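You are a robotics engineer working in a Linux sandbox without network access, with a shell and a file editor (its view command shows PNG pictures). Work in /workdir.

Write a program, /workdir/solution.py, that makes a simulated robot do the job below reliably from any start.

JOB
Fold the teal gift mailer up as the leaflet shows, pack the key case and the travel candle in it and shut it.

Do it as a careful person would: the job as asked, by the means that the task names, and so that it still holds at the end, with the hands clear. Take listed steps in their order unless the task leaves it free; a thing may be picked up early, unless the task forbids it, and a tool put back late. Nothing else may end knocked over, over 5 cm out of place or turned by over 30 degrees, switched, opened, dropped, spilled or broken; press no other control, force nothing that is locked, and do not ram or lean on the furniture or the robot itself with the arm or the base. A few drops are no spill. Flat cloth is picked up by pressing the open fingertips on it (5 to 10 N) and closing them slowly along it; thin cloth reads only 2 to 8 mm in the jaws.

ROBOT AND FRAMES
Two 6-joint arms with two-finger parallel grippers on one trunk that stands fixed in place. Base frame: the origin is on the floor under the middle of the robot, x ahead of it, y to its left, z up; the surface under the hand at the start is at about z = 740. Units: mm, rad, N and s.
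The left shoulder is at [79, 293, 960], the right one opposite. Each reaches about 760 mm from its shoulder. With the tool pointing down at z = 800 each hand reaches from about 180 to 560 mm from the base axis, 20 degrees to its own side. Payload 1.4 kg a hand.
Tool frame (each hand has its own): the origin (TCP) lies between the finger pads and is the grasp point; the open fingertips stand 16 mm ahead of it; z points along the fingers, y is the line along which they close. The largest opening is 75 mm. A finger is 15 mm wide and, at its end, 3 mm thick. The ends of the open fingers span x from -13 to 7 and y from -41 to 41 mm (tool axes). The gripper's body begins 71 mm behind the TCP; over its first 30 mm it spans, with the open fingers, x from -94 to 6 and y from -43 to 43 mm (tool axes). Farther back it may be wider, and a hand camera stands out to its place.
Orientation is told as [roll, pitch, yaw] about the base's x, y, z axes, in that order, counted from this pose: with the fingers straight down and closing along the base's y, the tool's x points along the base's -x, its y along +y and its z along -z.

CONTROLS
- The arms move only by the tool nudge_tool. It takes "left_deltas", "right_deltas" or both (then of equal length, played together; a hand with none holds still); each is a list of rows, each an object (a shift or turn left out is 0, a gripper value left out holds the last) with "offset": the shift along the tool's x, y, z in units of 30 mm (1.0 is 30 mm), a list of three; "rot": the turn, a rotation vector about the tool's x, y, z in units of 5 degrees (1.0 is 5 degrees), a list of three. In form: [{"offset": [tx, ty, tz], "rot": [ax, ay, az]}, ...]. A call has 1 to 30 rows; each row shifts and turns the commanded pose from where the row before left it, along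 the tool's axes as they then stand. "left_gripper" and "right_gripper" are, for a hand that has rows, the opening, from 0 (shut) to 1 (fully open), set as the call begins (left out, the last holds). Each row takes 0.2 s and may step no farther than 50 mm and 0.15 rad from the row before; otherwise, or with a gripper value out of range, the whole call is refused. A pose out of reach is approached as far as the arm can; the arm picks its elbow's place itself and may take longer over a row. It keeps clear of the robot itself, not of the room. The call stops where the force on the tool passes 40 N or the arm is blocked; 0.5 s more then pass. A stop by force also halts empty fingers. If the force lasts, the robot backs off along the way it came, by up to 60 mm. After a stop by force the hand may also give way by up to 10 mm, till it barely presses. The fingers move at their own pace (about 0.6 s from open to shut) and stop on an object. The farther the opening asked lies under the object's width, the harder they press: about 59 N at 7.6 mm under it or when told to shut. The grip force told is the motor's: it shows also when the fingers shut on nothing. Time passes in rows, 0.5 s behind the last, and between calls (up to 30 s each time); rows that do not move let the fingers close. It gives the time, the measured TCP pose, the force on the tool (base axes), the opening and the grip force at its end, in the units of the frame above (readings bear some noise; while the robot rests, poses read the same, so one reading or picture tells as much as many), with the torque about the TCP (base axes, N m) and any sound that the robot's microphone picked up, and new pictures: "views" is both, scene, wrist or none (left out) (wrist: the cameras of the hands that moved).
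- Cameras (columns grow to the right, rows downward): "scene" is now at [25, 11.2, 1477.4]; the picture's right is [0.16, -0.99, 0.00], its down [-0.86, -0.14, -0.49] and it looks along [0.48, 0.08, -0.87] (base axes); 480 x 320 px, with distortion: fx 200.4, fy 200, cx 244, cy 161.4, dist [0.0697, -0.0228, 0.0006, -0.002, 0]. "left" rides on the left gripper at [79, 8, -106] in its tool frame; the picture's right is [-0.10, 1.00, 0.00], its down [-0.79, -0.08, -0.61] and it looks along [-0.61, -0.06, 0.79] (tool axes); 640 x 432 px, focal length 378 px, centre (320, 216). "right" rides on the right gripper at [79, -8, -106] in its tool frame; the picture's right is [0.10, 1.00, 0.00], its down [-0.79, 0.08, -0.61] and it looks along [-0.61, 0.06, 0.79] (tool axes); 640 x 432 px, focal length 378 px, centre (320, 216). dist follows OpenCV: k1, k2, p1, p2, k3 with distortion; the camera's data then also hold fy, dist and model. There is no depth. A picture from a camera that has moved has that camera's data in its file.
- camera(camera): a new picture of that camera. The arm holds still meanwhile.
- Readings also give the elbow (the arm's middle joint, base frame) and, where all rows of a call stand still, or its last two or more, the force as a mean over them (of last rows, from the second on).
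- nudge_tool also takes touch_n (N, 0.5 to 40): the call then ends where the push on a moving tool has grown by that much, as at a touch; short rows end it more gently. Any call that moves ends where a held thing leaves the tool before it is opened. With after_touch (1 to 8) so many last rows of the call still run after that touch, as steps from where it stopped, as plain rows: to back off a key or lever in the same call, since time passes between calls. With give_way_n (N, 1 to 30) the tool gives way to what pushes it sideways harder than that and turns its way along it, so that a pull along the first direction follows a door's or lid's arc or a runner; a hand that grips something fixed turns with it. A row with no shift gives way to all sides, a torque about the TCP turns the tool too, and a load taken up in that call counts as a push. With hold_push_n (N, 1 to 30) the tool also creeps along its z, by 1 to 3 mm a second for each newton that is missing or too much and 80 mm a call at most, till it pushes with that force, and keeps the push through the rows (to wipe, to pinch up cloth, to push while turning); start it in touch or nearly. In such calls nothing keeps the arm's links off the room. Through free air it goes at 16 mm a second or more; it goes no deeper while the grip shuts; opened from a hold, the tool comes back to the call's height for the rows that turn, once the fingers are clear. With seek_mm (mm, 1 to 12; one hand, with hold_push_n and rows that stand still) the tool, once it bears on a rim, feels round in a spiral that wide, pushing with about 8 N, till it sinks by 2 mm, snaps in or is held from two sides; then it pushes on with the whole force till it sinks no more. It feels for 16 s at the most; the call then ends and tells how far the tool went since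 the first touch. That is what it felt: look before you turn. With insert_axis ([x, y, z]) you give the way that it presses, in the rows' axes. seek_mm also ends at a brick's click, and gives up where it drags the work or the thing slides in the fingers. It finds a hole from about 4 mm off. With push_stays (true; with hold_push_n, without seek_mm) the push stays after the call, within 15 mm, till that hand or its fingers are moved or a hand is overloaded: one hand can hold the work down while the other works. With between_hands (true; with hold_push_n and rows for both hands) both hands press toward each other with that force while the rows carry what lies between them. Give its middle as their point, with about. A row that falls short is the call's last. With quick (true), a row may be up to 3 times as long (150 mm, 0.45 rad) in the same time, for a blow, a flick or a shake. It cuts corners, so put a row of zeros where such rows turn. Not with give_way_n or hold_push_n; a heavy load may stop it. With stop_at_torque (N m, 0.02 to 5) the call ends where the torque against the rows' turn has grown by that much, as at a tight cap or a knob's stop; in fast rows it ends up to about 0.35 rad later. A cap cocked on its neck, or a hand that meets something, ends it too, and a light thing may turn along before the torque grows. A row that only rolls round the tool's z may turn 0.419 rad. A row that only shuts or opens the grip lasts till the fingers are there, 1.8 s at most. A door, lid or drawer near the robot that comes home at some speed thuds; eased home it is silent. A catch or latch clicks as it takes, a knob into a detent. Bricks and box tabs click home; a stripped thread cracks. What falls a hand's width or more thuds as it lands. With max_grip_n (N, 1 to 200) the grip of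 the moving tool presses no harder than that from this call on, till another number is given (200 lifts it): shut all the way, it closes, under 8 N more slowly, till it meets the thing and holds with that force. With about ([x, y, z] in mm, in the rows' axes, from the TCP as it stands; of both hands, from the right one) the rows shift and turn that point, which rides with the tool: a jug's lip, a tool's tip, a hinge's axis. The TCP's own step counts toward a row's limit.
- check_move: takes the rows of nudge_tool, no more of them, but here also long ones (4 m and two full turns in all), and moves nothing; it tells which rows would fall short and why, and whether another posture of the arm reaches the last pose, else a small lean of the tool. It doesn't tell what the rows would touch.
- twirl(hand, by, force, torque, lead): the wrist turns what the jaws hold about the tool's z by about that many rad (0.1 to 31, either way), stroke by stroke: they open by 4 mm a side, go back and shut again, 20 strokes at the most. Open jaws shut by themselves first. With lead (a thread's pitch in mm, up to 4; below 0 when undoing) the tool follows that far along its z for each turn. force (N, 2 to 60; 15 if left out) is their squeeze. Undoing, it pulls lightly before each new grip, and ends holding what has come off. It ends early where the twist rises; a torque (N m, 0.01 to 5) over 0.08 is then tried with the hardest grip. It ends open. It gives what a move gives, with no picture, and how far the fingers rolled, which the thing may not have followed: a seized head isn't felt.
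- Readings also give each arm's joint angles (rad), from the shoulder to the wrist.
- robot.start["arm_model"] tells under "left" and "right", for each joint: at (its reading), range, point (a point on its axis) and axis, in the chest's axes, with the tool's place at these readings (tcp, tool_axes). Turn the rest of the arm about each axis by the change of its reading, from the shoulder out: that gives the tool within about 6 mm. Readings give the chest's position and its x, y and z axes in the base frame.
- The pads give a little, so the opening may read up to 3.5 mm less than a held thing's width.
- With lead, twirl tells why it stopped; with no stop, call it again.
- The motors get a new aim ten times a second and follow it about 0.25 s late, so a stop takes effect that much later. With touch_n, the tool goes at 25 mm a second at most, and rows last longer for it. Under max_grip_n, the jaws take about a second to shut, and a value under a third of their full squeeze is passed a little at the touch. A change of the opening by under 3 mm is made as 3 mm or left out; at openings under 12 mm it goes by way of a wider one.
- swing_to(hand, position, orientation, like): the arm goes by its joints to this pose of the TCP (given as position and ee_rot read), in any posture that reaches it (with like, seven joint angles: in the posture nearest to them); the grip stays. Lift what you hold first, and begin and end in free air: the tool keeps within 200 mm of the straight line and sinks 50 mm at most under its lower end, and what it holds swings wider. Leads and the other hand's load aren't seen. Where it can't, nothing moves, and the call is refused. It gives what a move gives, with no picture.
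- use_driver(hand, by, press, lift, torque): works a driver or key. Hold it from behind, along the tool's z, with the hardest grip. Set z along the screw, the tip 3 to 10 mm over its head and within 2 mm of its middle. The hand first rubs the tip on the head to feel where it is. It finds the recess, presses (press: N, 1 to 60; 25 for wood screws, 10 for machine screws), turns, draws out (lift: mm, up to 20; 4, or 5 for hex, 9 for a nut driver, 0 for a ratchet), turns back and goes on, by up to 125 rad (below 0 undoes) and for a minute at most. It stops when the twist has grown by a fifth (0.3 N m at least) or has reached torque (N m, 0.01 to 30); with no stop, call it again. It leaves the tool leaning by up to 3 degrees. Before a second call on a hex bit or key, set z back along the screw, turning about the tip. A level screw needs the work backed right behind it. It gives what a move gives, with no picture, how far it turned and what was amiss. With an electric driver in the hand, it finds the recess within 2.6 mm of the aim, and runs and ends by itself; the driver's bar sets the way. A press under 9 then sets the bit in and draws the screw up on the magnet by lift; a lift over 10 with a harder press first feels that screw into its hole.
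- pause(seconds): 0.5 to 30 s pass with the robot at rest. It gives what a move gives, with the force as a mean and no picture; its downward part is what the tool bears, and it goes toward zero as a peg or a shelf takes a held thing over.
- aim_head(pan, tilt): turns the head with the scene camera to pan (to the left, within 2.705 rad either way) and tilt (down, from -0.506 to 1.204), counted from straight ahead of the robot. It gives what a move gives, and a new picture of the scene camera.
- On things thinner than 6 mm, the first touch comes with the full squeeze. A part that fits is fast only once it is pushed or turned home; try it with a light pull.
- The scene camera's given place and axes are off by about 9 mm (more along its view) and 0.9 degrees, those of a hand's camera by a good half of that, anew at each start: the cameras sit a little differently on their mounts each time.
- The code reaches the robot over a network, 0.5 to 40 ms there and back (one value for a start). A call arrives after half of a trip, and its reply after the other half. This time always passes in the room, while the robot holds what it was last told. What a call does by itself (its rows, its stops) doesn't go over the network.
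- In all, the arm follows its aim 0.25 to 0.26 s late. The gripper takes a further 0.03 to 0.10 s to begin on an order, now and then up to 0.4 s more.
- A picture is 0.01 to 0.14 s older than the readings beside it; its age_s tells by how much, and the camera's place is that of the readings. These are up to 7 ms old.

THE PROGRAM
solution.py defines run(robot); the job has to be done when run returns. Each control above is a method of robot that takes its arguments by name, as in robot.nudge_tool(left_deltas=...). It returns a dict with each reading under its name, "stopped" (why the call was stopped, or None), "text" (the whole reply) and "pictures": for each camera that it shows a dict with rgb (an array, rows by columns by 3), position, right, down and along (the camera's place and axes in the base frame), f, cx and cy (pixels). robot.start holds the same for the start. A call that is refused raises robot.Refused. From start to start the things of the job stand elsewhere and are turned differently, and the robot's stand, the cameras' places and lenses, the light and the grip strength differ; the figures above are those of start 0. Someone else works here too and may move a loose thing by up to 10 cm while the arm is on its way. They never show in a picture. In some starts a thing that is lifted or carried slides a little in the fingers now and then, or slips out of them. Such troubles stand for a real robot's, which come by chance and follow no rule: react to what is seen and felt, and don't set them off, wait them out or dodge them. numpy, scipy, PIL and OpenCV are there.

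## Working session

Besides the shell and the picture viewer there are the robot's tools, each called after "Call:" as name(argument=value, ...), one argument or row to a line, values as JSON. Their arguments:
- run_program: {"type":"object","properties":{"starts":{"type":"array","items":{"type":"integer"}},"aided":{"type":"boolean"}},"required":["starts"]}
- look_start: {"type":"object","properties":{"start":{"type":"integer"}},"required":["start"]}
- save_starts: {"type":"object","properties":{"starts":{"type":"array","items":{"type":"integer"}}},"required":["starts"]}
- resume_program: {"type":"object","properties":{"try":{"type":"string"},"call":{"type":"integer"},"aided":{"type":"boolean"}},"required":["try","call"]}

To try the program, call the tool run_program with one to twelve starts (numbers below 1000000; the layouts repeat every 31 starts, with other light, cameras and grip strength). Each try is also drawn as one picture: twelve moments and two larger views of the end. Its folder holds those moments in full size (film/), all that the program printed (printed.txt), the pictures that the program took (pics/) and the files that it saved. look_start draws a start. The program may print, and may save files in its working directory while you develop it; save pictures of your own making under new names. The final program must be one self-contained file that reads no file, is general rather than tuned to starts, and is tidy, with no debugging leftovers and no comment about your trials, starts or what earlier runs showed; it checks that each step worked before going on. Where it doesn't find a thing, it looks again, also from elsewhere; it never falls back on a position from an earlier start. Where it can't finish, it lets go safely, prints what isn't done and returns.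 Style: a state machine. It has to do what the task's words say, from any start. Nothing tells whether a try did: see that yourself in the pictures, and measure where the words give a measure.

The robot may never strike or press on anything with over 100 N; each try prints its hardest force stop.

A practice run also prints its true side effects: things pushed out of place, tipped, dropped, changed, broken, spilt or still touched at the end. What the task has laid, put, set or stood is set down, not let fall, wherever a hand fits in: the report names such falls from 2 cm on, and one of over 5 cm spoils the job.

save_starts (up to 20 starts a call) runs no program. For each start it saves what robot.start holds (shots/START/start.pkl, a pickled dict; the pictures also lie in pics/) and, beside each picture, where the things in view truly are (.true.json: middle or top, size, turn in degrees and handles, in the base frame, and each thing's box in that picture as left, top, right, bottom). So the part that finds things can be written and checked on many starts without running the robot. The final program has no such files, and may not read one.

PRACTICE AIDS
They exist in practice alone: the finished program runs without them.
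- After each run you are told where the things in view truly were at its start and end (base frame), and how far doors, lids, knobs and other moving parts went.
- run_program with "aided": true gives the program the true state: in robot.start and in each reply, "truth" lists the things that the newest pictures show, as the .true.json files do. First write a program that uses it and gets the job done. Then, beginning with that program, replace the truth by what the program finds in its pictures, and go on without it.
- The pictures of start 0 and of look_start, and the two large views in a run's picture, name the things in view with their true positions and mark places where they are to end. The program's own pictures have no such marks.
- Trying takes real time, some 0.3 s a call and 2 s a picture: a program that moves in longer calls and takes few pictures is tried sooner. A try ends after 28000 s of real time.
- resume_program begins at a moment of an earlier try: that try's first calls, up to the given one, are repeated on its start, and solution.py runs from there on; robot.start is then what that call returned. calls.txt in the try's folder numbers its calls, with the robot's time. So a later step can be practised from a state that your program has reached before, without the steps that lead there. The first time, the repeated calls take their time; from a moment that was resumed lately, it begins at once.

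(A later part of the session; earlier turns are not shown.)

Call:
run_program(
  starts=[66,71,37,78,35,39,41,50,33,38,70,32],
  aided=true,
)

```text
start 66: the program ran to its end; ended at 747 s after 404 calls; force stops 0; side effects: none; picture: runs/096_start66/film.png
truly, at the start (base frame, mm): teal gift mailer middle [466.0, -114.0, 741.0], turned -114.0 degrees; key case middle [356.0, 83.0, 748.0], turned 35.0 degrees; teal gift mailer inside top [470.0, -116.0, 743.0], turned -114.0 degrees; travel candle middle [307.0, -342.0, 749.0], turned -115.0 degrees; teal gift mailer left front ear middle [437.0, 16.0, 741.0], turned to -0.0 degrees (shut 90.0, open 0.0); teal gift mailer front wall middle [392.0, -81.0, 741.0], turned to 0.0 degrees (shut 90.0, open 0.0); teal gift mailer right front ear middle [350.0, -180.0, 741.0], turned to -0.0 degrees (shut 90.0, open 0.0); teal gift mailer right inner wall middle [392.0, -281.0, 741.0], turned to -0.0 degrees (shut 90.0, open 0.0); teal gift mailer right wall top middle [405.0, -252.0, 741.0], turned to -0.0 degrees (shut 90.0, open 0.0); teal gift mailer right outer wall middle [418.0, -222.0, 741.0], turned to -0.0 degrees (shut 90.0, open 0.0); teal gift mailer right back ear middle [495.0, -245.0, 741.0], turned to 0.0 degrees (shut 90.0, open 0.0); teal gift mailer left outer wall middle [514.0, -6.0, 741.0], turned to -0.0 degrees (shut 90.0, open 0.0); teal gift mailer left wall top middle [527.0, 24.0, 741.0], turned to -0.0 degrees (shut 90.0, open 0.0); teal gift mailer left inner wall middle [540.0, 53.0, 741.0], turned to -0.0 degrees (shut 90.0, open 0.0); teal gift mailer back wall middle [540.0, -147.0, 741.0], turned to -0.0 degrees (shut 90.0, open 0.0); teal gift mailer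 right lid wing middle [573.0, -269.0, 741.0], turned to 0.0 degrees (shut 90.0, open 0.0)
truly, at the end (base frame, mm): key case middle [384.0, 37.0, 751.0], turned -6.0 degrees; teal gift mailer right wall top middle [369.0, -78.0, 800.0], turned to 93.5 degrees (shut 90.0, open 0.0)
truly, parts that move: teal gift mailer left front ear turns from 90 (shut) to 0 (open) degrees: -0 at the start, -12.4 to 153.4 on the way, 89.4 at the end; teal gift mailer front wall turns from 90 (shut) to 0 (open) degrees: 0 at the start, 0 to 140.8 on the way, 89.2 at the end; teal gift mailer right front ear turns from 90 (shut) to 0 (open) degrees: -0 at the start, -12.4 to 150.1 on the way, 89.4 at the end; teal gift mailer right inner wall turns from 90 (shut) to 0 (open) degrees: -0 at the start, -0 to 108.8 on the way, 85.8 at the end; teal gift mailer right wall top turns from 90 (shut) to 0 (open) degrees: -0 at the start, -0.1 to 99.4 on the way, 93.5 at the end; teal gift mailer right outer wall turns from 90 (shut) to 0 (open) degrees: -0 at the start, -0 to 90.4 on the way, 89.5 at the end; teal gift mailer right back ear turns from 90 (shut) to 0 (open) degrees: 0 at the start, -4.2 to 144.6 on the way, 89.4 at the end; teal gift mailer left outer wall turns from 90 (shut) to 0 (open) degrees: -0 at the start, -0 to 90.4 on the way, 89.5 at the end
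laying the blank straight: stopped in row 14 (right hand): the arm was blocked (hand on something outside); the commanded pose is now the measured one
The mailer is folded, packed and shut.

start 71: the program ran to its end; ended at 361 s after 269 calls; force stops 0; side effects: none; picture: runs/096_start71/film.png
truly, at the start (base frame, mm): teal gift mailer middle [386.0, -30.0, 741.0], turned 12.0 degrees; key case middle [453.0, 357.0, 748.0], turned -55.0 degrees; teal gift mailer inside top [385.0, -26.0, 743.0], turned 12.0 degrees; travel candle middle [487.0, -233.0, 749.0], turned -130.0 degrees; teal gift mailer lid middle [354.0, 127.0, 741.0], turned to -0.0 degrees (shut 90.0, open 0.0); teal gift mailer left lid wing middle [257.0, 107.0, 741.0], turned to 0.0 degrees (shut 90.0, open 0.0); teal gift mailer back wall middle [370.0, 50.0, 741.0], turned to -0.0 degrees (shut 90.0, open 0.0); teal gift mailer left back ear middle [265.0, 26.0, 741.0], turned to 0.0 degrees (shut 90.0, open 0.0); teal gift mailer tuck flap middle [338.0, 201.0, 741.0], turned to -0.0 degrees (shut 90.0, open 0.0); teal gift mailer right lid wing middle [450.0, 147.0, 741.0], turned to 0.0 degrees (shut 90.0, open 0.0); teal gift mailer right back ear middle [475.0, 70.0, 741.0], turned to 0.0 degrees (shut 90.0, open 0.0); teal gift mailer left outer wall middle [271.0, -54.0, 741.0], turned to -0.0 degrees (shut 90.0, open 0.0); teal gift mailer left wall top middle [238.0, -61.0, 741.0], turned to -0.0 degrees (shut 90.0, open 0.0); teal gift mailer left inner wall middle [207.0, -67.0, 741.0], turned to -0.0 degrees (shut 90.0, open 0.0); teal gift mailer right outer wall middle [502.0, -6.0, 741.0], turned to -0.0 degrees (shut 90.0, open 0.0); teal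 gift mailer front wall middle [402.0, -109.0, 741.0], turned to 0.0 degrees (shut 90.0, open 0.0)
truly, at the end (base frame, mm): teal gift mailer middle [474.0, -165.0, 742.0], turned 23.0 degrees; key case middle [453.0, 357.0, 748.0], turned -55.0 degrees; teal gift mailer inside top [473.0, -162.0, 743.0], turned 23.0 degrees; travel candle middle [390.0, -394.0, 749.0], turned -129.0 degrees; teal gift mailer left front ear middle [405.0, -280.0, 742.0], turned to 0.0 degrees (shut 90.0, open 0.0); teal gift mailer left inner wall middle [305.0, -236.0, 742.0], turned to 0.1 degrees (shut 90.0, open 0.0); teal gift mailer left wall top middle [335.0, -223.0, 742.0], turned to -0.1 degrees (shut 90.0, open 0.0); teal gift mailer left outer wall middle [365.0, -211.0, 742.0], turned to -0.0 degrees (shut 90.0, open 0.0); teal gift mailer front wall middle [505.0, -240.0, 742.0], turned to 0.0 degrees (shut 90.0, open 0.0); teal gift mailer left back ear middle [344.0, -133.0, 742.0], turned to 0.0 degrees (shut 90.0, open 0.0)
truly, parts that move: teal gift mailer lid turns from 90 (shut) to 0 (open) degrees: -0 at the start, -0 to -0 on the way, -0 at the end; teal gift mailer left lid wing turns from 90 (shut) to 0 (open) degrees: 0 at the start, 0 to 0 on the way, 0 at the end; teal gift mailer back wall turns from 90 (shut) to 0 (open) degrees: -0 at the start, -0 to -0 on the way, 0 at the end; teal gift mailer left back ear turns from 90 (shut) to 0 (open) degrees: 0 at the start, 0 to 0 on the way, 0 at the end; teal gift mailer tuck flap turns from 90 (shut) to 0 (open) degrees: -0 at the start, -0 to -0 on the way, 0 at the end; teal gift mailer right lid wing turns from 90 (shut) to 0 (open) degrees: 0 at the start, 0 to 0 on the way, 0 at the end; teal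 gift mailer right back ear turns from 90 (shut) to 0 (open) degrees: 0 at the start, 0 to 0 on the way, 0 at the end; teal gift mailer left outer wall turns from 90 (shut) to 0 (open) degrees: -0 at the start, -0 to -0 on the way, -0 at the end
e blank straight: right hand out of reach, approached as far as the arm can: row 3 (row 3: the arm would meet the robot's body; short by 3.0 mm
laying the blank straight: right hand out of reach, approached as far as the arm can: row 4 (row 4: the arm would meet the robot's body; short by 6.0 mm
laying the blank straight: right hand out of reach, approached as far as the arm can: row 3 (row 3: the arm would meet the robot's body; short by 3.0 mm
laying the blank straight: right hand out of reach, approached as far as the arm can: row 4 (row 4: the arm would meet the robot's body; short by 5.0 mm
laying the blank straight: right hand out of reach, approached as far as the arm can: row 4 (row 4: the arm would meet the robot's body; short by 7.0 mm
laying the blank straight: right hand out of reach, approached as far as the arm can: row 4 (row 4: the arm would meet the robot's body; short by 6.0 mm
laying the blank straight: right hand out of reach, approached as far as the arm can: row 4 (row 4: the arm would meet the robot's body; short by 5.0 mm
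laying the blank straight: right hand out of reach, approached as far as the arm can: row 4 (row 4: the arm would meet the robot's body; short by 6.0 mm
laying the blank straight: right hand out of reach, approached as far as the arm can: row 4 (row 4: the arm would meet the robot's body; short by 6.0 mm
laying the blank straight: right hand out of reach, approached as far as the arm can: row 4 (row 4: the arm would meet the robot's body; short by 5.0 mm
laying the blank straight: right hand out of reach, approached as far as the arm can: row 4 (row 4: the arm would meet the robot's body; short by 6.0 mm
laying the blank straight: right hand out of reach, approached as far as the arm can: row 4 (row 4: the arm would meet the robot's body; short by 6.0 mm
laying the blank straight: right hand out of reach, approached as far as the arm can: row 3 (row 3: the arm would meet the robot's body; short by 3.0 mm
laying the blank straight: right hand out of reach, approached as far as the arm can: row 4 (row 4: the arm would meet the robot's body; short by 8.0 mm
Not done: laying the blank straight; measuring the blank; raising the front wall; raising the back wall; turning the mailer; folding in the right ears; folding in the left ears; rolling in the left wall; rolling in the right wall; packing the candle and the key case; folding the lid's left wing; folding the lid's right wing; folding the tuck flap; shutting the lid

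start 37: the program ran to its end; ended at 779 s after 405 calls; force stops 0; side effects: none; picture: runs/096_start37/film.png
truly, at the start (base frame, mm): teal gift mailer middle [460.0, 110.0, 741.0], turned -117.0 degrees; key case middle [345.0, 346.0, 748.0], turned 177.0 degrees; teal gift mailer inside top [464.0, 108.0, 743.0], turned -117.0 degrees; travel candle middle [593.0, -232.0, 749.0], turned -9.0 degrees; teal gift mailer left front ear middle [439.0, 242.0, 741.0], turned to -0.0 degrees (shut 90.0, open 0.0); teal gift mailer front wall middle [389.0, 147.0, 741.0], turned to 0.0 degrees (shut 90.0, open 0.0); teal gift mailer left outer wall middle [514.0, 215.0, 741.0], turned to -0.0 degrees (shut 90.0, open 0.0); teal gift mailer left wall top middle [529.0, 244.0, 741.0], turned to -0.0 degrees (shut 90.0, open 0.0); teal gift mailer right front ear middle [340.0, 51.0, 741.0], turned to -0.0 degrees (shut 90.0, open 0.0); teal gift mailer left inner wall middle [544.0, 272.0, 741.0], turned to -0.0 degrees (shut 90.0, open 0.0); teal gift mailer right outer wall middle [406.0, 5.0, 741.0], turned to -0.0 degrees (shut 90.0, open 0.0); teal gift mailer left back ear middle [580.0, 169.0, 741.0], turned to 0.0 degrees (shut 90.0, open 0.0); teal gift mailer back wall middle [532.0, 73.0, 741.0], turned to -0.0 degrees (shut 90.0, open 0.0); teal gift mailer right wall top middle [391.0, -24.0, 741.0], turned to -0.0 degrees (shut 90.0, open 0.0); teal gift mailer right back ear middle [482.0, -22.0, 741.0], turned to 0.0 degrees (shut 90.0, open 0.0); teal gift mailer right inner wall middle [376.0, -53.0, 741.0], turned to -0.0 degrees (shut 90.0, open 0.0)
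truly, at the end (base frame, mm): key case middle [398.0, 41.0, 751.0], turned 180.0 degrees
truly, parts that move: teal gift mailer left front ear turns from 90 (shut) to 0 (open) degrees: -0 at the start, -11.9 to 153.4 on the way, 89.4 at the end; teal gift mailer front wall turns from 90 (shut) to 0 (open) degrees: 0 at the start, 0 to 140.5 on the way, 89.2 at the end; teal gift mailer left outer wall turns from 90 (shut) to 0 (open) degrees: -0 at the start, -0 to 90.5 on the way, 89.5 at the end; teal gift mailer left wall top turns from 90 (shut) to 0 (open) degrees: -0 at the start, -0 to 98.8 on the way, 93.5 at the end; teal gift mailer right front ear turns from 90 (shut) to 0 (open) degrees: -0 at the start, -11.9 to 151.9 on the way, 89.4 at the end; teal gift mailer left inner wall turns from 90 (shut) to 0 (open) degrees: -0 at the start, -0 to 109.6 on the way, 85.8 at the end; teal gift mailer right outer wall turns from 90 (shut) to 0 (open) degrees: -0 at the start, -0 to 90.4 on the way, 89.5 at the end; teal gift mailer left back ear turns from 90 (shut) to 0 (open) degrees: 0 at the start, -1.2 to 143.2 on the way, 89.5 at the end
rolling in the right wall: the side wall's tab is not in its slot
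The mailer is folded, packed and shut.

start 78: the program ran to its end; ended at 707 s after 370 calls; force stops 0; side effects: none; picture: runs/096_start78/film.png
truly, at the start (base frame, mm): teal gift mailer middle [434.0, 64.0, 741.0], turned -118.0 degrees; key case middle [450.0, 391.0, 748.0], turned 145.0 degrees; teal gift mailer inside top [438.0, 62.0, 743.0], turned -118.0 degrees; travel candle middle [426.0, -241.0, 749.0], turned -18.0 degrees; teal gift mailer right front ear middle [314.0, 6.0, 741.0], turned to -0.0 degrees (shut 90.0, open 0.0); teal gift mailer right inner wall middle [349.0, -98.0, 741.0], turned to -0.0 degrees (shut 90.0, open 0.0); teal gift mailer right wall top middle [364.0, -70.0, 741.0], turned to -0.0 degrees (shut 90.0, open 0.0); teal gift mailer right outer wall middle [379.0, -41.0, 741.0], turned to -0.0 degrees (shut 90.0, open 0.0); teal gift mailer front wall middle [363.0, 101.0, 741.0], turned to 0.0 degrees (shut 90.0, open 0.0); teal gift mailer right back ear middle [455.0, -68.0, 741.0], turned to 0.0 degrees (shut 90.0, open 0.0); teal gift mailer back wall middle [506.0, 26.0, 741.0], turned to -0.0 degrees (shut 90.0, open 0.0); teal gift mailer right lid wing middle [531.0, -98.0, 741.0], turned to 0.0 degrees (shut 90.0, open 0.0); teal gift mailer left front ear middle [414.0, 196.0, 741.0], turned to -0.0 degrees (shut 90.0, open 0.0); teal gift mailer lid middle [576.0, -11.0, 741.0], turned to -0.0 degrees (shut 90.0, open 0.0); teal gift mailer left outer wall middle [489.0, 168.0, 741.0], turned to -0.0 degrees (shut 90.0, open 0.0); teal gift mailer left back ear middle [555.0, 122.0, 741.0], turned to 0.0 degrees (shut 90.0, open 0.0)
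truly, at the end (base frame, mm): teal gift mailer middle [409.0, 22.0, 741.0], turned -91.0 degrees; key case middle [409.0, 54.0, 751.0], turned 179.0 degrees
truly, parts that move: teal gift mailer right front ear turns from 90 (shut) to 0 (open) degrees: -0 at the start, -10.7 to 149.4 on the way, 89.4 at the end; teal gift mailer right inner wall turns from 90 (shut) to 0 (open) degrees: -0 at the start, -0 to 107.2 on the way, 85.5 at the end; teal gift mailer right wall top turns from 90 (shut) to 0 (open) degrees: -0 at the start, -0.1 to 99.3 on the way, 93.8 at the end; teal gift mailer right outer wall turns from 90 (shut) to 0 (open) degrees: -0 at the start, -0 to 90.4 on the way, 89.5 at the end; teal gift mailer front wall turns from 90 (shut) to 0 (open) degrees: 0 at the start, 0 to 140 on the way, 89.2 at the end; teal gift mailer right back ear turns from 90 (shut) to 0 (open) degrees: 0 at the start, -4.5 to 141.2 on the way, 89.4 at the end; teal gift mailer back wall turns from 90 (shut) to 0 (open) degrees: -0 at the start, -0 to 137.7 on the way, 91.2 at the end; teal gift mailer right lid wing turns from 90 (shut) to 0 (open) degrees: 0 at the start, -0.9 to 170.1 on the way, 95.1 at the end
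The mailer is folded, packed and shut.

start 35: the program ran to its end; ended at 797 s after 421 calls; force stops 0; side effects: none; picture: runs/096_start35/film.png
truly, at the start (base frame, mm): teal gift mailer middle [466.0, -114.0, 741.0], turned -114.0 degrees; key case middle [356.0, 83.0, 748.0], turned 35.0 degrees; teal gift mailer inside top [470.0, -116.0, 743.0], turned -114.0 degrees; travel candle middle [307.0, -342.0, 749.0], turned -115.0 degrees; teal gift mailer right front ear middle [350.0, -180.0, 741.0], turned to -0.0 degrees (shut 90.0, open 0.0); teal gift mailer right wall top middle [405.0, -252.0, 741.0], turned to -0.0 degrees (shut 90.0, open 0.0); teal gift mailer right inner wall middle [392.0, -281.0, 741.0], turned to -0.0 degrees (shut 90.0, open 0.0); teal gift mailer right outer wall middle [418.0, -222.0, 741.0], turned to -0.0 degrees (shut 90.0, open 0.0); teal gift mailer front wall middle [392.0, -81.0, 741.0], turned to 0.0 degrees (shut 90.0, open 0.0); teal gift mailer left front ear middle [437.0, 16.0, 741.0], turned to -0.0 degrees (shut 90.0, open 0.0); teal gift mailer right back ear middle [495.0, -245.0, 741.0], turned to 0.0 degrees (shut 90.0, open 0.0); teal gift mailer back wall middle [540.0, -147.0, 741.0], turned to -0.0 degrees (shut 90.0, open 0.0); teal gift mailer left outer wall middle [514.0, -6.0, 741.0], turned to -0.0 degrees (shut 90.0, open 0.0); teal gift mailer left wall top middle [527.0, 24.0, 741.0], turned to -0.0 degrees (shut 90.0, open 0.0); teal gift mailer right lid wing middle [573.0, -269.0, 741.0], turned to 0.0 degrees (shut 90.0, open 0.0); teal gift mailer left inner wall middle [540.0, 53.0, 741.0], turned to -0.0 degrees (shut 90.0, open 0.0)
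truly, at the end (base frame, mm): key case middle [375.0, 59.0, 751.0], turned -11.0 degrees; teal gift mailer left wall top middle [381.0, 110.0, 800.0], turned to 92.5 degrees (shut 90.0, open 0.0)
truly, parts that move: teal gift mailer right front ear turns from 90 (shut) to 0 (open) degrees: -0 at the start, -12.8 to 156.4 on the way, 89.4 at the end; teal gift mailer right wall top turns from 90 (shut) to 0 (open) degrees: -0 at the start, -0 to 99.4 on the way, 93.5 at the end; teal gift mailer right inner wall turns from 90 (shut) to 0 (open) degrees: -0 at the start, -0 to 109.1 on the way, 85.8 at the end; teal gift mailer right outer wall turns from 90 (shut) to 0 (open) degrees: -0 at the start, -0.1 to 90.4 on the way, 89.5 at the end; teal gift mailer front wall turns from 90 (shut) to 0 (open) degrees: 0 at the start, 0 to 141 on the way, 89.2 at the end; teal gift mailer left front ear turns from 90 (shut) to 0 (open) degrees: -0 at the start, -12.8 to 154.7 on the way, 89.4 at the end; teal gift mailer right back ear turns from 90 (shut) to 0 (open) degrees: 0 at the start, -5.2 to 145.9 on the way, 89.4 at the end; teal gift mailer back wall turns from 90 (shut) to 0 (open) degrees: -0 at the start, -0 to 138.2 on the way, 90.1 at the end
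shutting the lid: stopped in row 11 (right hand): the arm was blocked; the commanded pose is now the measured one
The mailer is folded, packed and shut.

start 39: the program ran to its end; ended at 745 s after 430 calls; force stops 0; side effects: none; picture: runs/096_start39/film.png
truly, at the start (base frame, mm): teal gift mailer middle [348.0, -123.0, 741.0], turned 126.0 degrees; key case middle [248.0, 161.0, 748.0], turned -124.0 degrees; teal gift mailer inside top [345.0, -126.0, 743.0], turned 126.0 degrees; travel candle middle [397.0, -487.0, 749.0], turned 107.0 degrees; teal gift mailer right outer wall middle [279.0, -28.0, 741.0], turned to -0.0 degrees (shut 90.0, open 0.0); teal gift mailer right wall top middle [260.0, -1.0, 741.0], turned to -0.0 degrees (shut 90.0, open 0.0); teal gift mailer left back ear middle [346.0, -257.0, 741.0], turned to 0.0 degrees (shut 90.0, open 0.0); teal gift mailer right inner wall middle [241.0, 25.0, 741.0], turned to -0.0 degrees (shut 90.0, open 0.0); teal gift mailer left lid wing middle [275.0, -297.0, 741.0], turned to 0.0 degrees (shut 90.0, open 0.0); teal gift mailer right front ear middle [349.0, 10.0, 741.0], turned to -0.0 degrees (shut 90.0, open 0.0); teal gift mailer right back ear middle [221.0, -83.0, 741.0], turned to 0.0 degrees (shut 90.0, open 0.0); teal gift mailer left outer wall middle [417.0, -219.0, 741.0], turned to -0.0 degrees (shut 90.0, open 0.0); teal gift mailer left wall top middle [436.0, -245.0, 741.0], turned to -0.0 degrees (shut 90.0, open 0.0); teal gift mailer left inner wall middle [455.0, -271.0, 741.0], turned to -0.0 degrees (shut 90.0, open 0.0); teal gift mailer back wall middle [282.0, -171.0, 741.0], turned to -0.0 degrees (shut 90.0, open 0.0); teal gift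 mailer lid middle [218.0, -217.0, 741.0], turned to -0.0 degrees (shut 90.0, open 0.0)
truly, at the end (base frame, mm): key case middle [410.0, 41.0, 751.0], turned 178.0 degrees
truly, parts that move: teal gift mailer right outer wall turns from 90 (shut) to 0 (open) degrees: -0 at the start, -0 to 90.4 on the way, 89.5 at the end; teal gift mailer right wall top turns from 90 (shut) to 0 (open) degrees: -0 at the start, -0.1 to 99.2 on the way, 93.3 at the end; teal gift mailer left back ear turns from 90 (shut) to 0 (open) degrees: 0 at the start, -1.2 to 142.9 on the way, 89.5 at the end; teal gift mailer right inner wall turns from 90 (shut) to 0 (open) degrees: -0 at the start, -0 to 109.1 on the way, 86 at the end; teal gift mailer left lid wing turns from 90 (shut) to 0 (open) degrees: 0 at the start, -0.7 to 169.8 on the way, 95.3 at the end; teal gift mailer right front ear turns from 90 (shut) to 0 (open) degrees: -0 at the start, -10.1 to 148.9 on the way, 89.4 at the end; teal gift mailer right back ear turns from 90 (shut) to 0 (open) degrees: 0 at the start, -4.2 to 145.8 on the way, 89.4 at the end; teal gift mailer left outer wall turns from 90 (shut) to 0 (open) degrees: -0 at the start, -0 to 90.4 on the way, 89.5 at the end
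The mailer is folded, packed and shut.

start 41: the program ran to its end; ended at 733 s after 385 calls; force stops 0; side effects: none; picture: runs/096_start41/film.png
truly, at the start (base frame, mm): teal gift mailer middle [403.0, -59.0, 741.0], turned 1.0 degrees; key case middle [526.0, 300.0, 748.0], turned 78.0 degrees; teal gift mailer inside top [403.0, -55.0, 743.0], turned 1.0 degrees; travel candle middle [443.0, -235.0, 749.0], turned 97.0 degrees; teal gift mailer front wall middle [404.0, -139.0, 741.0], turned to 0.0 degrees (shut 90.0, open 0.0); teal gift mailer left front ear middle [297.0, -140.0, 741.0], turned to -0.0 degrees (shut 90.0, open 0.0); teal gift mailer left outer wall middle [285.0, -61.0, 741.0], turned to -0.0 degrees (shut 90.0, open 0.0); teal gift mailer left wall top middle [252.0, -62.0, 741.0], turned to -0.0 degrees (shut 90.0, open 0.0); teal gift mailer right front ear middle [512.0, -136.0, 741.0], turned to -0.0 degrees (shut 90.0, open 0.0); teal gift mailer left inner wall middle [220.0, -62.0, 741.0], turned to -0.0 degrees (shut 90.0, open 0.0); teal gift mailer left back ear middle [294.0, 19.0, 741.0], turned to 0.0 degrees (shut 90.0, open 0.0); teal gift mailer back wall middle [401.0, 22.0, 741.0], turned to -0.0 degrees (shut 90.0, open 0.0); teal gift mailer right outer wall middle [521.0, -57.0, 741.0], turned to -0.0 degrees (shut 90.0, open 0.0); teal gift mailer right wall top middle [554.0, -56.0, 741.0], turned to -0.0 degrees (shut 90.0, open 0.0); teal gift mailer right back ear middle [509.0, 23.0, 741.0], turned to 0.0 degrees (shut 90.0, open 0.0); teal gift mailer right inner wall middle [586.0, -55.0, 741.0], turned to -0.0 degrees (shut 90.0, open 0.0)
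truly, at the end (base frame, mm): key case middle [405.0, 53.0, 751.0], turned 2.0 degrees; teal gift mailer left wall top middle [400.0, 111.0, 800.0], turned to 93.6 degrees (shut 90.0, open 0.0)
truly, parts that move: teal gift mailer front wall turns from 90 (shut) to 0 (open) degrees: 0 at the start, 0 to 140.1 on the way, 89.2 at the end; teal gift mailer left front ear turns from 90 (shut) to 0 (open) degrees: -0 at the start, -10.9 to 151.4 on the way, 89.4 at the end; teal gift mailer left outer wall turns from 90 (shut) to 0 (open) degrees: -0 at the start, -0 to 90.5 on the way, 89.5 at the end; teal gift mailer left wall top turns from 90 (shut) to 0 (open) degrees: -0 at the start, -0 to 97 on the way, 93.6 at the end; teal gift mailer right front ear turns from 90 (shut) to 0 (open) degrees: -0 at the start, -10.9 to 151.1 on the way, 89.4 at the end; teal gift mailer left inner wall turns from 90 (shut) to 0 (open) degrees: -0 at the start, -0 to 106.5 on the way, 85.7 at the end; teal gift mailer left back ear turns from 90 (shut) to 0 (open) degrees: 0 at the start, -1.1 to 149.2 on the way, 89.5 at the end; teal gift mailer back wall turns from 90 (shut) to 0 (open) degrees: -0 at the start, -0 to 138.2 on the way, 91.2 at the end
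The mailer is folded, packed and shut.

start 50: the program ran to its end; ended at 780 s after 484 calls; force stops 0; side effects: none; picture: runs/096_start50/film.png
truly, at the start (base frame, mm): teal gift mailer middle [397.0, -67.0, 741.0], turned -107.0 degrees; key case middle [350.0, 156.0, 748.0], turned 95.0 degrees; teal gift mailer inside top [400.0, -68.0, 743.0], turned -107.0 degrees; travel candle middle [213.0, -180.0, 749.0], turned -44.0 degrees; teal gift mailer right wall top middle [354.0, -211.0, 741.0], turned to -0.0 degrees (shut 90.0, open 0.0); teal gift mailer right inner wall middle [345.0, -242.0, 741.0], turned to -0.0 degrees (shut 90.0, open 0.0); teal gift mailer right outer wall middle [363.0, -180.0, 741.0], turned to -0.0 degrees (shut 90.0, open 0.0); teal gift mailer right front ear middle [290.0, -147.0, 741.0], turned to -0.0 degrees (shut 90.0, open 0.0); teal gift mailer right back ear middle [442.0, -192.0, 741.0], turned to 0.0 degrees (shut 90.0, open 0.0); teal gift mailer front wall middle [319.0, -44.0, 741.0], turned to 0.0 degrees (shut 90.0, open 0.0); teal gift mailer back wall middle [474.0, -90.0, 741.0], turned to -0.0 degrees (shut 90.0, open 0.0); teal gift mailer right lid wing middle [523.0, -207.0, 741.0], turned to 0.0 degrees (shut 90.0, open 0.0); teal gift mailer lid middle [550.0, -112.0, 741.0], turned to -0.0 degrees (shut 90.0, open 0.0); teal gift mailer left front ear middle [351.0, 59.0, 741.0], turned to -0.0 degrees (shut 90.0, open 0.0); teal gift mailer left outer wall middle [430.0, 46.0, 741.0], turned to -0.0 degrees (shut 90.0, open 0.0); teal gift mailer left back ear middle [503.0, 14.0, 741.0], turned to 0.0 degrees (shut 90.0, open 0.0)
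truly, at the end (base frame, mm): key case middle [399.0, 50.0, 751.0], turned 180.0 degrees; teal gift mailer left wall top middle [396.0, 108.0, 800.0], turned to 92.8 degrees (shut 90.0, open 0.0)
truly, parts that move: teal gift mailer right wall top turns from 90 (shut) to 0 (open) degrees: -0 at the start, -0.3 to 99.3 on the way, 93.1 at the end; teal gift mailer right inner wall turns from 90 (shut) to 0 (open) degrees: -0 at the start, -0 to 109.2 on the way, 86.2 at the end; teal gift mailer right outer wall turns from 90 (shut) to 0 (open) degrees: -0 at the start, -0 to 90.4 on the way, 89.5 at the end; teal gift mailer right front ear turns from 90 (shut) to 0 (open) degrees: -0 at the start, -12.2 to 150.1 on the way, 89.4 at the end; teal gift mailer right back ear turns from 90 (shut) to 0 (open) degrees: 0 at the start, -4.4 to 145 on the way, 89.4 at the end; teal gift mailer front wall turns from 90 (shut) to 0 (open) degrees: 0 at the start, 0 to 140.7 on the way, 89.2 at the end; teal gift mailer back wall turns from 90 (shut) to 0 (open) degrees: -0 at the start, -0 to 137.7 on the way, 91.2 at the end; teal gift mailer right lid wing turns from 90 (shut) to 0 (open) degrees: 0 at the start, -0.9 to 167 on the way, 93.1 at the end
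moving the items out of the way: left hand out of reach, approached as far as the arm can: row 4 (row 4: the arm would meet the robot's body; short by 5.0 mm
packing the candle and the key case: the key case is no longer there
The mailer is folded, packed and shut.

start 33: the program ran to its end; ended at 720 s after 368 calls; force stops 0; side effects: none; picture: runs/096_start33/film.png
truly, at the start (base frame, mm): teal gift mailer middle [344.0, 55.0, 741.0], turned -110.0 degrees; key case middle [373.0, 431.0, 748.0], turned 99.0 degrees; teal gift mailer inside top [348.0, 54.0, 743.0], turned -110.0 degrees; travel candle middle [273.0, -262.0, 749.0], turned -85.0 degrees; teal gift mailer left front ear middle [307.0, 184.0, 741.0], turned to -0.0 degrees (shut 90.0, open 0.0); teal gift mailer left wall top middle [397.0, 197.0, 741.0], turned to -0.0 degrees (shut 90.0, open 0.0); teal gift mailer left outer wall middle [385.0, 166.0, 741.0], turned to -0.0 degrees (shut 90.0, open 0.0); teal gift mailer left inner wall middle [408.0, 227.0, 741.0], turned to -0.0 degrees (shut 90.0, open 0.0); teal gift mailer right outer wall middle [304.0, -55.0, 741.0], turned to -0.0 degrees (shut 90.0, open 0.0); teal gift mailer right front ear middle [233.0, -18.0, 741.0], turned to -0.0 degrees (shut 90.0, open 0.0); teal gift mailer right wall top middle [292.0, -86.0, 741.0], turned to -0.0 degrees (shut 90.0, open 0.0); teal gift mailer right inner wall middle [281.0, -116.0, 741.0], turned to -0.0 degrees (shut 90.0, open 0.0); teal gift mailer left back ear middle [456.0, 129.0, 741.0], turned to 0.0 degrees (shut 90.0, open 0.0); teal gift mailer front wall middle [269.0, 83.0, 741.0], turned to 0.0 degrees (shut 90.0, open 0.0); teal gift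 mailer right back ear middle [382.0, -73.0, 741.0], turned to 0.0 degrees (shut 90.0, open 0.0); teal gift mailer back wall middle [421.0, 27.0, 741.0], turned to -0.0 degrees (shut 90.0, open 0.0)
truly, at the end (base frame, mm): key case middle [404.0, 51.0, 751.0], turned -1.0 degrees; teal gift mailer left wall top middle [404.0, 108.0, 800.0], turned to 92.9 degrees (shut 90.0, open 0.0)
truly, parts that move: teal gift mailer left front ear turns from 90 (shut) to 0 (open) degrees: -0 at the start, -12.1 to 154.9 on the way, 89.4 at the end; teal gift mailer left wall top turns from 90 (shut) to 0 (open) degrees: -0 at the start, -0.1 to 98.8 on the way, 92.9 at the end; teal gift mailer left outer wall turns from 90 (shut) to 0 (open) degrees: -0 at the start, -0 to 90.6 on the way, 89.5 at the end; teal gift mailer left inner wall turns from 90 (shut) to 0 (open) degrees: -0 at the start, -0 to 109.3 on the way, 86.4 at the end; teal gift mailer right outer wall turns from 90 (shut) to 0 (open) degrees: -0 at the start, -0 to 90.5 on the way, 89.5 at the end; teal gift mailer right front ear turns from 90 (shut) to 0 (open) degrees: -0 at the start, -12.1 to 153.9 on the way, 89.4 at the end; teal gift mailer right wall top turns from 90 (shut) to 0 (open) degrees: -0 at the start, -0 to 99.3 on the way, 93.8 at the end; teal gift mailer right inner wall turns from 90 (shut) to 0 (open) degrees: -0 at the start, -0 to 106.7 on the way, 85.5 at the end
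The mailer is folded, packed and shut.

start 38: the program ran to its end; ended at 757 s after 385 calls; force stops 0; side effects: none; picture: runs/096_start38/film.png
truly, at the start (base frame, mm): teal gift mailer middle [544.0, -1.0, 741.0], turned 107.0 degrees; key case middle [541.0, 363.0, 748.0], turned -64.0 degrees; teal gift mailer inside top [540.0, -2.0, 743.0], turned 107.0 degrees; travel candle middle [458.0, -224.0, 749.0], turned 131.0 degrees; teal gift mailer left lid wing middle [419.0, -142.0, 741.0], turned to 0.0 degrees (shut 90.0, open 0.0)
truly, at the end (base frame, mm): teal gift mailer middle [413.0, 26.0, 741.0], turned -89.0 degrees; key case middle [414.0, 57.0, 751.0], turned 3.0 degrees; teal gift mailer left wall top middle [412.0, 111.0, 800.0], turned to 93.7 degrees (shut 90.0, open 0.0)
truly, parts that move: teal gift mailer left lid wing turns from 90 (shut) to 0 (open) degrees: 0 at the start, -0.6 to 171.8 on the way, 96.4 at the end; teal gift mailer right inner wall turns from 90 (shut) to 0 (open) degrees: -0 at the start, -0 to 108.9 on the way, 85.5 at the end; teal gift mailer right wall top turns from 90 (shut) to 0 (open) degrees: -0 at the start, -0 to 99.1 on the way, 93.8 at the end; teal gift mailer left back ear turns from 90 (shut) to 0 (open) degrees: 0 at the start, -1.2 to 136.8 on the way, 89.5 at the end; teal gift mailer right outer wall turns from 90 (shut) to 0 (open) degrees: -0 at the start, -0.1 to 90.4 on the way, 89.5 at the end; teal gift mailer right back ear turns from 90 (shut) to 0 (open) degrees: 0 at the start, -3.9 to 145.8 on the way, 89.4 at the end; teal gift mailer tuck flap turns from 90 (shut) to 0 (open) degrees: -0 at the start, -0 to 126.9 on the way, 88.2 at the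 end; teal gift mailer left inner wall turns from 90 (shut) to 0 (open) degrees: -0 at the start, -0 to 107.5 on the way, 85.6 at the end
raising the front wall: the front wall does not stand
The mailer is folded, packed and shut.

start 70: the program ran to its end; ended at 819 s after 428 calls; force stops 0; side effects: none; picture: runs/096_start70/film.png
truly, at the start (base frame, mm): teal gift mailer middle [348.0, -123.0, 741.0], turned 126.0 degrees; key case middle [248.0, 161.0, 748.0], turned -124.0 degrees; teal gift mailer inside top [345.0, -126.0, 743.0], turned 126.0 degrees; travel candle middle [397.0, -487.0, 749.0], turned 107.0 degrees; teal gift mailer right wall top middle [260.0, -1.0, 741.0], turned to -0.0 degrees (shut 90.0, open 0.0); teal gift mailer right inner wall middle [241.0, 25.0, 741.0], turned to -0.0 degrees (shut 90.0, open 0.0); teal gift mailer left lid wing middle [275.0, -297.0, 741.0], turned to 0.0 degrees (shut 90.0, open 0.0); teal gift mailer right outer wall middle [279.0, -28.0, 741.0], turned to -0.0 degrees (shut 90.0, open 0.0); teal gift mailer left back ear middle [346.0, -257.0, 741.0], turned to 0.0 degrees (shut 90.0, open 0.0); teal gift mailer right front ear middle [349.0, 10.0, 741.0], turned to -0.0 degrees (shut 90.0, open 0.0); teal gift mailer lid middle [218.0, -217.0, 741.0], turned to -0.0 degrees (shut 90.0, open 0.0); teal gift mailer back wall middle [282.0, -171.0, 741.0], turned to -0.0 degrees (shut 90.0, open 0.0); teal gift mailer right back ear middle [221.0, -83.0, 741.0], turned to 0.0 degrees (shut 90.0, open 0.0); teal gift mailer left outer wall middle [417.0, -219.0, 741.0], turned to -0.0 degrees (shut 90.0, open 0.0); teal gift mailer tuck flap middle [157.0, -262.0, 741.0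], turned to -0.0 degrees (shut 90.0, open 0.0); teal gift mailer left wall top middle [436.0, -245.0, 741.0], turned to -0.0 degrees (shut 90.0, open 0.0)
truly, at the end (base frame, mm): key case middle [400.0, 47.0, 751.0], turned 179.0 degrees; teal gift mailer left wall top middle [401.0, 101.0, 800.0], turned to 92.4 degrees (shut 90.0, open 0.0)
truly, parts that move: teal gift mailer right wall top turns from 90 (shut) to 0 (open) degrees: -0 at the start, -0 to 99.2 on the way, 93.8 at the end; teal gift mailer right inner wall turns from 90 (shut) to 0 (open) degrees: -0 at the start, -0 to 107.8 on the way, 85.5 at the end; teal gift mailer left lid wing turns from 90 (shut) to 0 (open) degrees: 0 at the start, -0.8 to 165.8 on the way, 92.8 at the end; teal gift mailer right outer wall turns from 90 (shut) to 0 (open) degrees: -0 at the start, -0.1 to 90.4 on the way, 89.5 at the end; teal gift mailer left back ear turns from 90 (shut) to 0 (open) degrees: 0 at the start, -1.1 to 140.1 on the way, 89.5 at the end; teal gift mailer right front ear turns from 90 (shut) to 0 (open) degrees: -0 at the start, -8.7 to 149.3 on the way, 89.4 at the end; teal gift mailer lid turns from 90 (shut) to 0 (open) degrees: -0 at the start, -6.1 to 91.4 on the way, 91.3 at the end; teal gift mailer back wall turns from 90 (shut) to 0 (open) degrees: -0 at the start, -0.2 to 137.5 on the way, 91.3 at the end
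raising the front wall: the front wall does not stand
The mailer is folded, packed and shut.

start 32: the program ran to its end; ended at 761 s after 432 calls; force stops 0; side effects: none; picture: runs/096_start32/film.png
truly, at the start (base frame, mm): teal gift mailer middle [414.0, -82.0, 741.0], turned 76.0 degrees; key case middle [224.0, 152.0, 748.0], turned -25.0 degrees; teal gift mailer inside top [410.0, -81.0, 743.0], turned 76.0 degrees; travel candle middle [228.0, -239.0, 749.0], turned -43.0 degrees; teal gift mailer left wall top middle [377.0, -229.0, 741.0], turned to -0.0 degrees (shut 90.0, open 0.0); teal gift mailer left back ear middle [310.0, -167.0, 741.0], turned to 0.0 degrees (shut 90.0, open 0.0); teal gift mailer left outer wall middle [385.0, -197.0, 741.0], turned to -0.0 degrees (shut 90.0, open 0.0); teal gift mailer left inner wall middle [369.0, -260.0, 741.0], turned to -0.0 degrees (shut 90.0, open 0.0); teal gift mailer left lid wing middle [234.0, -139.0, 741.0], turned to 0.0 degrees (shut 90.0, open 0.0); teal gift mailer right lid wing middle [282.0, 52.0, 741.0], turned to 0.0 degrees (shut 90.0, open 0.0); teal gift mailer left front ear middle [465.0, -206.0, 741.0], turned to -0.0 degrees (shut 90.0, open 0.0); teal gift mailer back wall middle [335.0, -63.0, 741.0], turned to -0.0 degrees (shut 90.0, open 0.0); teal gift mailer right back ear middle [363.0, 41.0, 741.0], turned to 0.0 degrees (shut 90.0, open 0.0); teal gift mailer lid middle [258.0, -43.0, 741.0], turned to -0.0 degrees (shut 90.0, open 0.0); teal gift mailer tuck flap middle [185.0, -25.0, 741.0], turned to -0.0 degrees (shut 90.0, open 0.0); teal gift mailer front wall middle [492.0, -102.0, 741.0], turned to 0.0 degrees (shut 90.0, open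 0.0)
truly, at the end (base frame, mm): key case middle [405.0, 54.0, 751.0], turned -2.0 degrees; teal gift mailer left wall top middle [402.0, 111.0, 800.0], turned to 92.2 degrees (shut 90.0, open 0.0)
truly, parts that move: teal gift mailer left wall top turns from 90 (shut) to 0 (open) degrees: -0 at the start, -0 to 96.3 on the way, 92.2 at the end; teal gift mailer left back ear turns from 90 (shut) to 0 (open) degrees: 0 at the start, -4 to 145.6 on the way, 89.5 at the end; teal gift mailer left outer wall turns from 90 (shut) to 0 (open) degrees: -0 at the start, -0 to 90.4 on the way, 89.5 at the end; teal gift mailer left inner wall turns from 90 (shut) to 0 (open) degrees: -0 at the start, -0 to 109 on the way, 87.1 at the end; teal gift mailer left lid wing turns from 90 (shut) to 0 (open) degrees: 0 at the start, -1.2 to 170.6 on the way, 95.5 at the end; teal gift mailer right lid wing turns from 90 (shut) to 0 (open) degrees: 0 at the start, -0.5 to 172 on the way, 96.5 at the end; teal gift mailer left front ear turns from 90 (shut) to 0 (open) degrees: -0 at the start, -11.1 to 149.7 on the way, 89.4 at the end; teal gift mailer back wall turns from 90 (shut) to 0 (open) degrees: -0 at the start, -0 to 137.4 on the way, 91.2 at the end
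packing the candle and the key case: the travel candle is no longer there
The mailer is folded, packed and shut.
```

```bash
cd /workdir; cut -c1-200 runs/096_start71/trace.txt | sed -n 20,75p; sed -n 50,80p runs/096_start71/calls.txt | cut -c1-200
```

```text
== 47 line_up
48 63s blank [ 480.9 -161.9   23.2] 0.91  | [ 473.3 -166.7   22.7] 
FAIL 53 right hand out of reach, approached as far as the arm can: row 4 (row 4: the arm would meet the robot's body; short by 7.0 mm
== 61 line_up
62 80s blank [ 481.6 -160.7   23.1] 0.91  | [ 474.2 -165.5   22.6] 
FAIL 66 right hand out of reach, approached as far as the arm can: row 4 (row 4: the arm would meet the robot's body; short by 5.0 mm
== 74 line_up
75 98s blank [ 481.6 -160.7   23.1] 0.90  | [ 474.2 -165.2   22.7] 
FAIL 79 right hand out of reach, approached as far as the arm can: row 3 (row 3: the arm would meet the robot's body; short by 3.0 mm
== 87 line_up
88 115s blank [ 481.6 -160.7   23.1] 0.90  | [ 474.2 -165.2   22.7] 
FAIL 92 right hand out of reach, approached as far as the arm can: row 3 (row 3: the arm would meet the robot's body; short by 3.0 mm
== 100 line_up
101 133s blank [ 481.6 -160.7   23.1] 0.91  | [ 474.2 -165.2   22.7] 
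FAIL 105 right hand out of reach, approached as far as the arm can: row 4 (row 4: the arm would meet the robot's body; short by 6.0 mm
== 113 line_up
114 150s blank [ 481.6 -160.7   23.1] 0.91  | [ 474.2 -165.2   22.7] 
FAIL 118 right hand out of reach, approached as far as the arm can: row 3 (row 3: the arm would meet the robot's body; short by 3.0 mm
== 126 line_up
127 168s blank [ 481.6 -160.7   23.1] 0.91  | [ 474.2 -165.2   22.7] 
FAIL 131 right hand out of reach, approached as far as the arm can: row 4 (row 4: the arm would meet the robot's body; short by 5.0 mm
== 139 line_up
140 186s blank [ 481.6 -160.7   23.1] 0.91  | [ 474.2 -165.2   22.7] 
FAIL 144 right hand out of reach, approached as far as the arm can: row 4 (row 4: the arm would meet the robot's body; short by 7.0 mm
== 152 line_up
153 203s blank [ 481.7 -160.7   23.1] 0.91  | [ 474.2 -165.2   22.7] 
FAIL 157 right hand out of reach, approached as far as the arm can: row 4 (row 4: the arm would meet the robot's body; short by 6.0 mm
== 165 line_up
166 221s blank [ 481.6 -160.7   23.1] 0.91  | [ 474.2 -165.2   22.7] 
FAIL 170 right hand out of reach, approached as far as the arm can: row 4 (row 4: the arm would meet the robot's body; short by 5.0 mm
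== 178 line_up
179 238s blank [ 481.6 -160.7   23.1] 0.91  | [ 474.2 -165.2   22.7] 
FAIL 183 right hand out of reach, approached as far as the arm can: row 4 (row 4: the arm would meet the robot's body; short by 6.0 mm
== 191 line_up
192 256s blank [ 481.6 -160.7   23.1] 0.91  | [ 474.2 -165.2   22.7] 
FAIL 196 right hand out of reach, approached as far as the arm can: row 4 (row 4: the arm would meet the robot's body; short by 6.0 mm
== 204 line_up
205 274s blank [ 481.7 -160.6   23.1] 0.91  | [ 474.2 -165.2   22.7] 
FAIL 209 right hand out of reach, approached as far as the arm can: row 4 (row 4: the arm would meet the robot's body; short by 5.0 mm
== 217 line_up
218 291s blank [ 481.6 -160.7   23.1] 0.91  | [ 474.2 -165.2   22.7] 
FAIL 222 right hand out of reach, approached as far as the arm can: row 4 (row 4: the arm would meet the robot's body; short by 6.0 mm
== 230 line_up
231 309s blank [ 481.6 -160.7   23.1] 0.90  | [ 474.2 -165.2   22.7] 
FAIL 235 right hand out of reach, approached as far as the arm can: row 4 (row 4: the arm would meet the robot's body; short by 6.0 mm
== 243 line_up
244 326s blank [ 481.6 -160.7   23.1] 0.91  | [ 474.2 -165.2   22.7] 
FAIL 248 right hand out of reach, approached as far as the arm can: row 3 (row 3: the arm would meet the robot's body; short by 3.0 mm
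== 256 line_up
257 344s blank [ 481.6 -160.7   23.1] 0.90  | [ 474.2 -165.2   22.7] 
FAIL 261 right hand out of reach, approached as far as the arm can: row 4 (row 4: the arm would meet the robot's body; short by 8.0 mm
50 63.1 s check_move
51 63.1 s check_move
52 66.2 s nudge_tool
53 67.7 s nudge_tool
54 68.6 s nudge_tool
55 70.5 s nudge_tool
56 71.4 s nudge_tool
57 73.4 s nudge_tool
58 76.5 s nudge_tool
59 77.2 s swing_to
60 79.6 s nudge_tool
61 80.3 s swing_to
62 80.3 s camera
63 80.7 s check_move
64 80.7 s check_move
65 84.0 s nudge_tool
66 85.4 s nudge_tool
67 86.4 s nudge_tool
68 88.3 s nudge_tool
69 89.2 s nudge_tool
70 91.1 s nudge_tool
71 94.3 s nudge_tool
72 95.0 s swing_to
73 97.1 s nudge_tool
74 97.9 s swing_to
75 97.9 s camera
76 98.2 s check_move
77 98.2 s check_move
78 101.6 s nudge_tool
79 102.8 s nudge_tool
80 103.7 s nudge_tool
```

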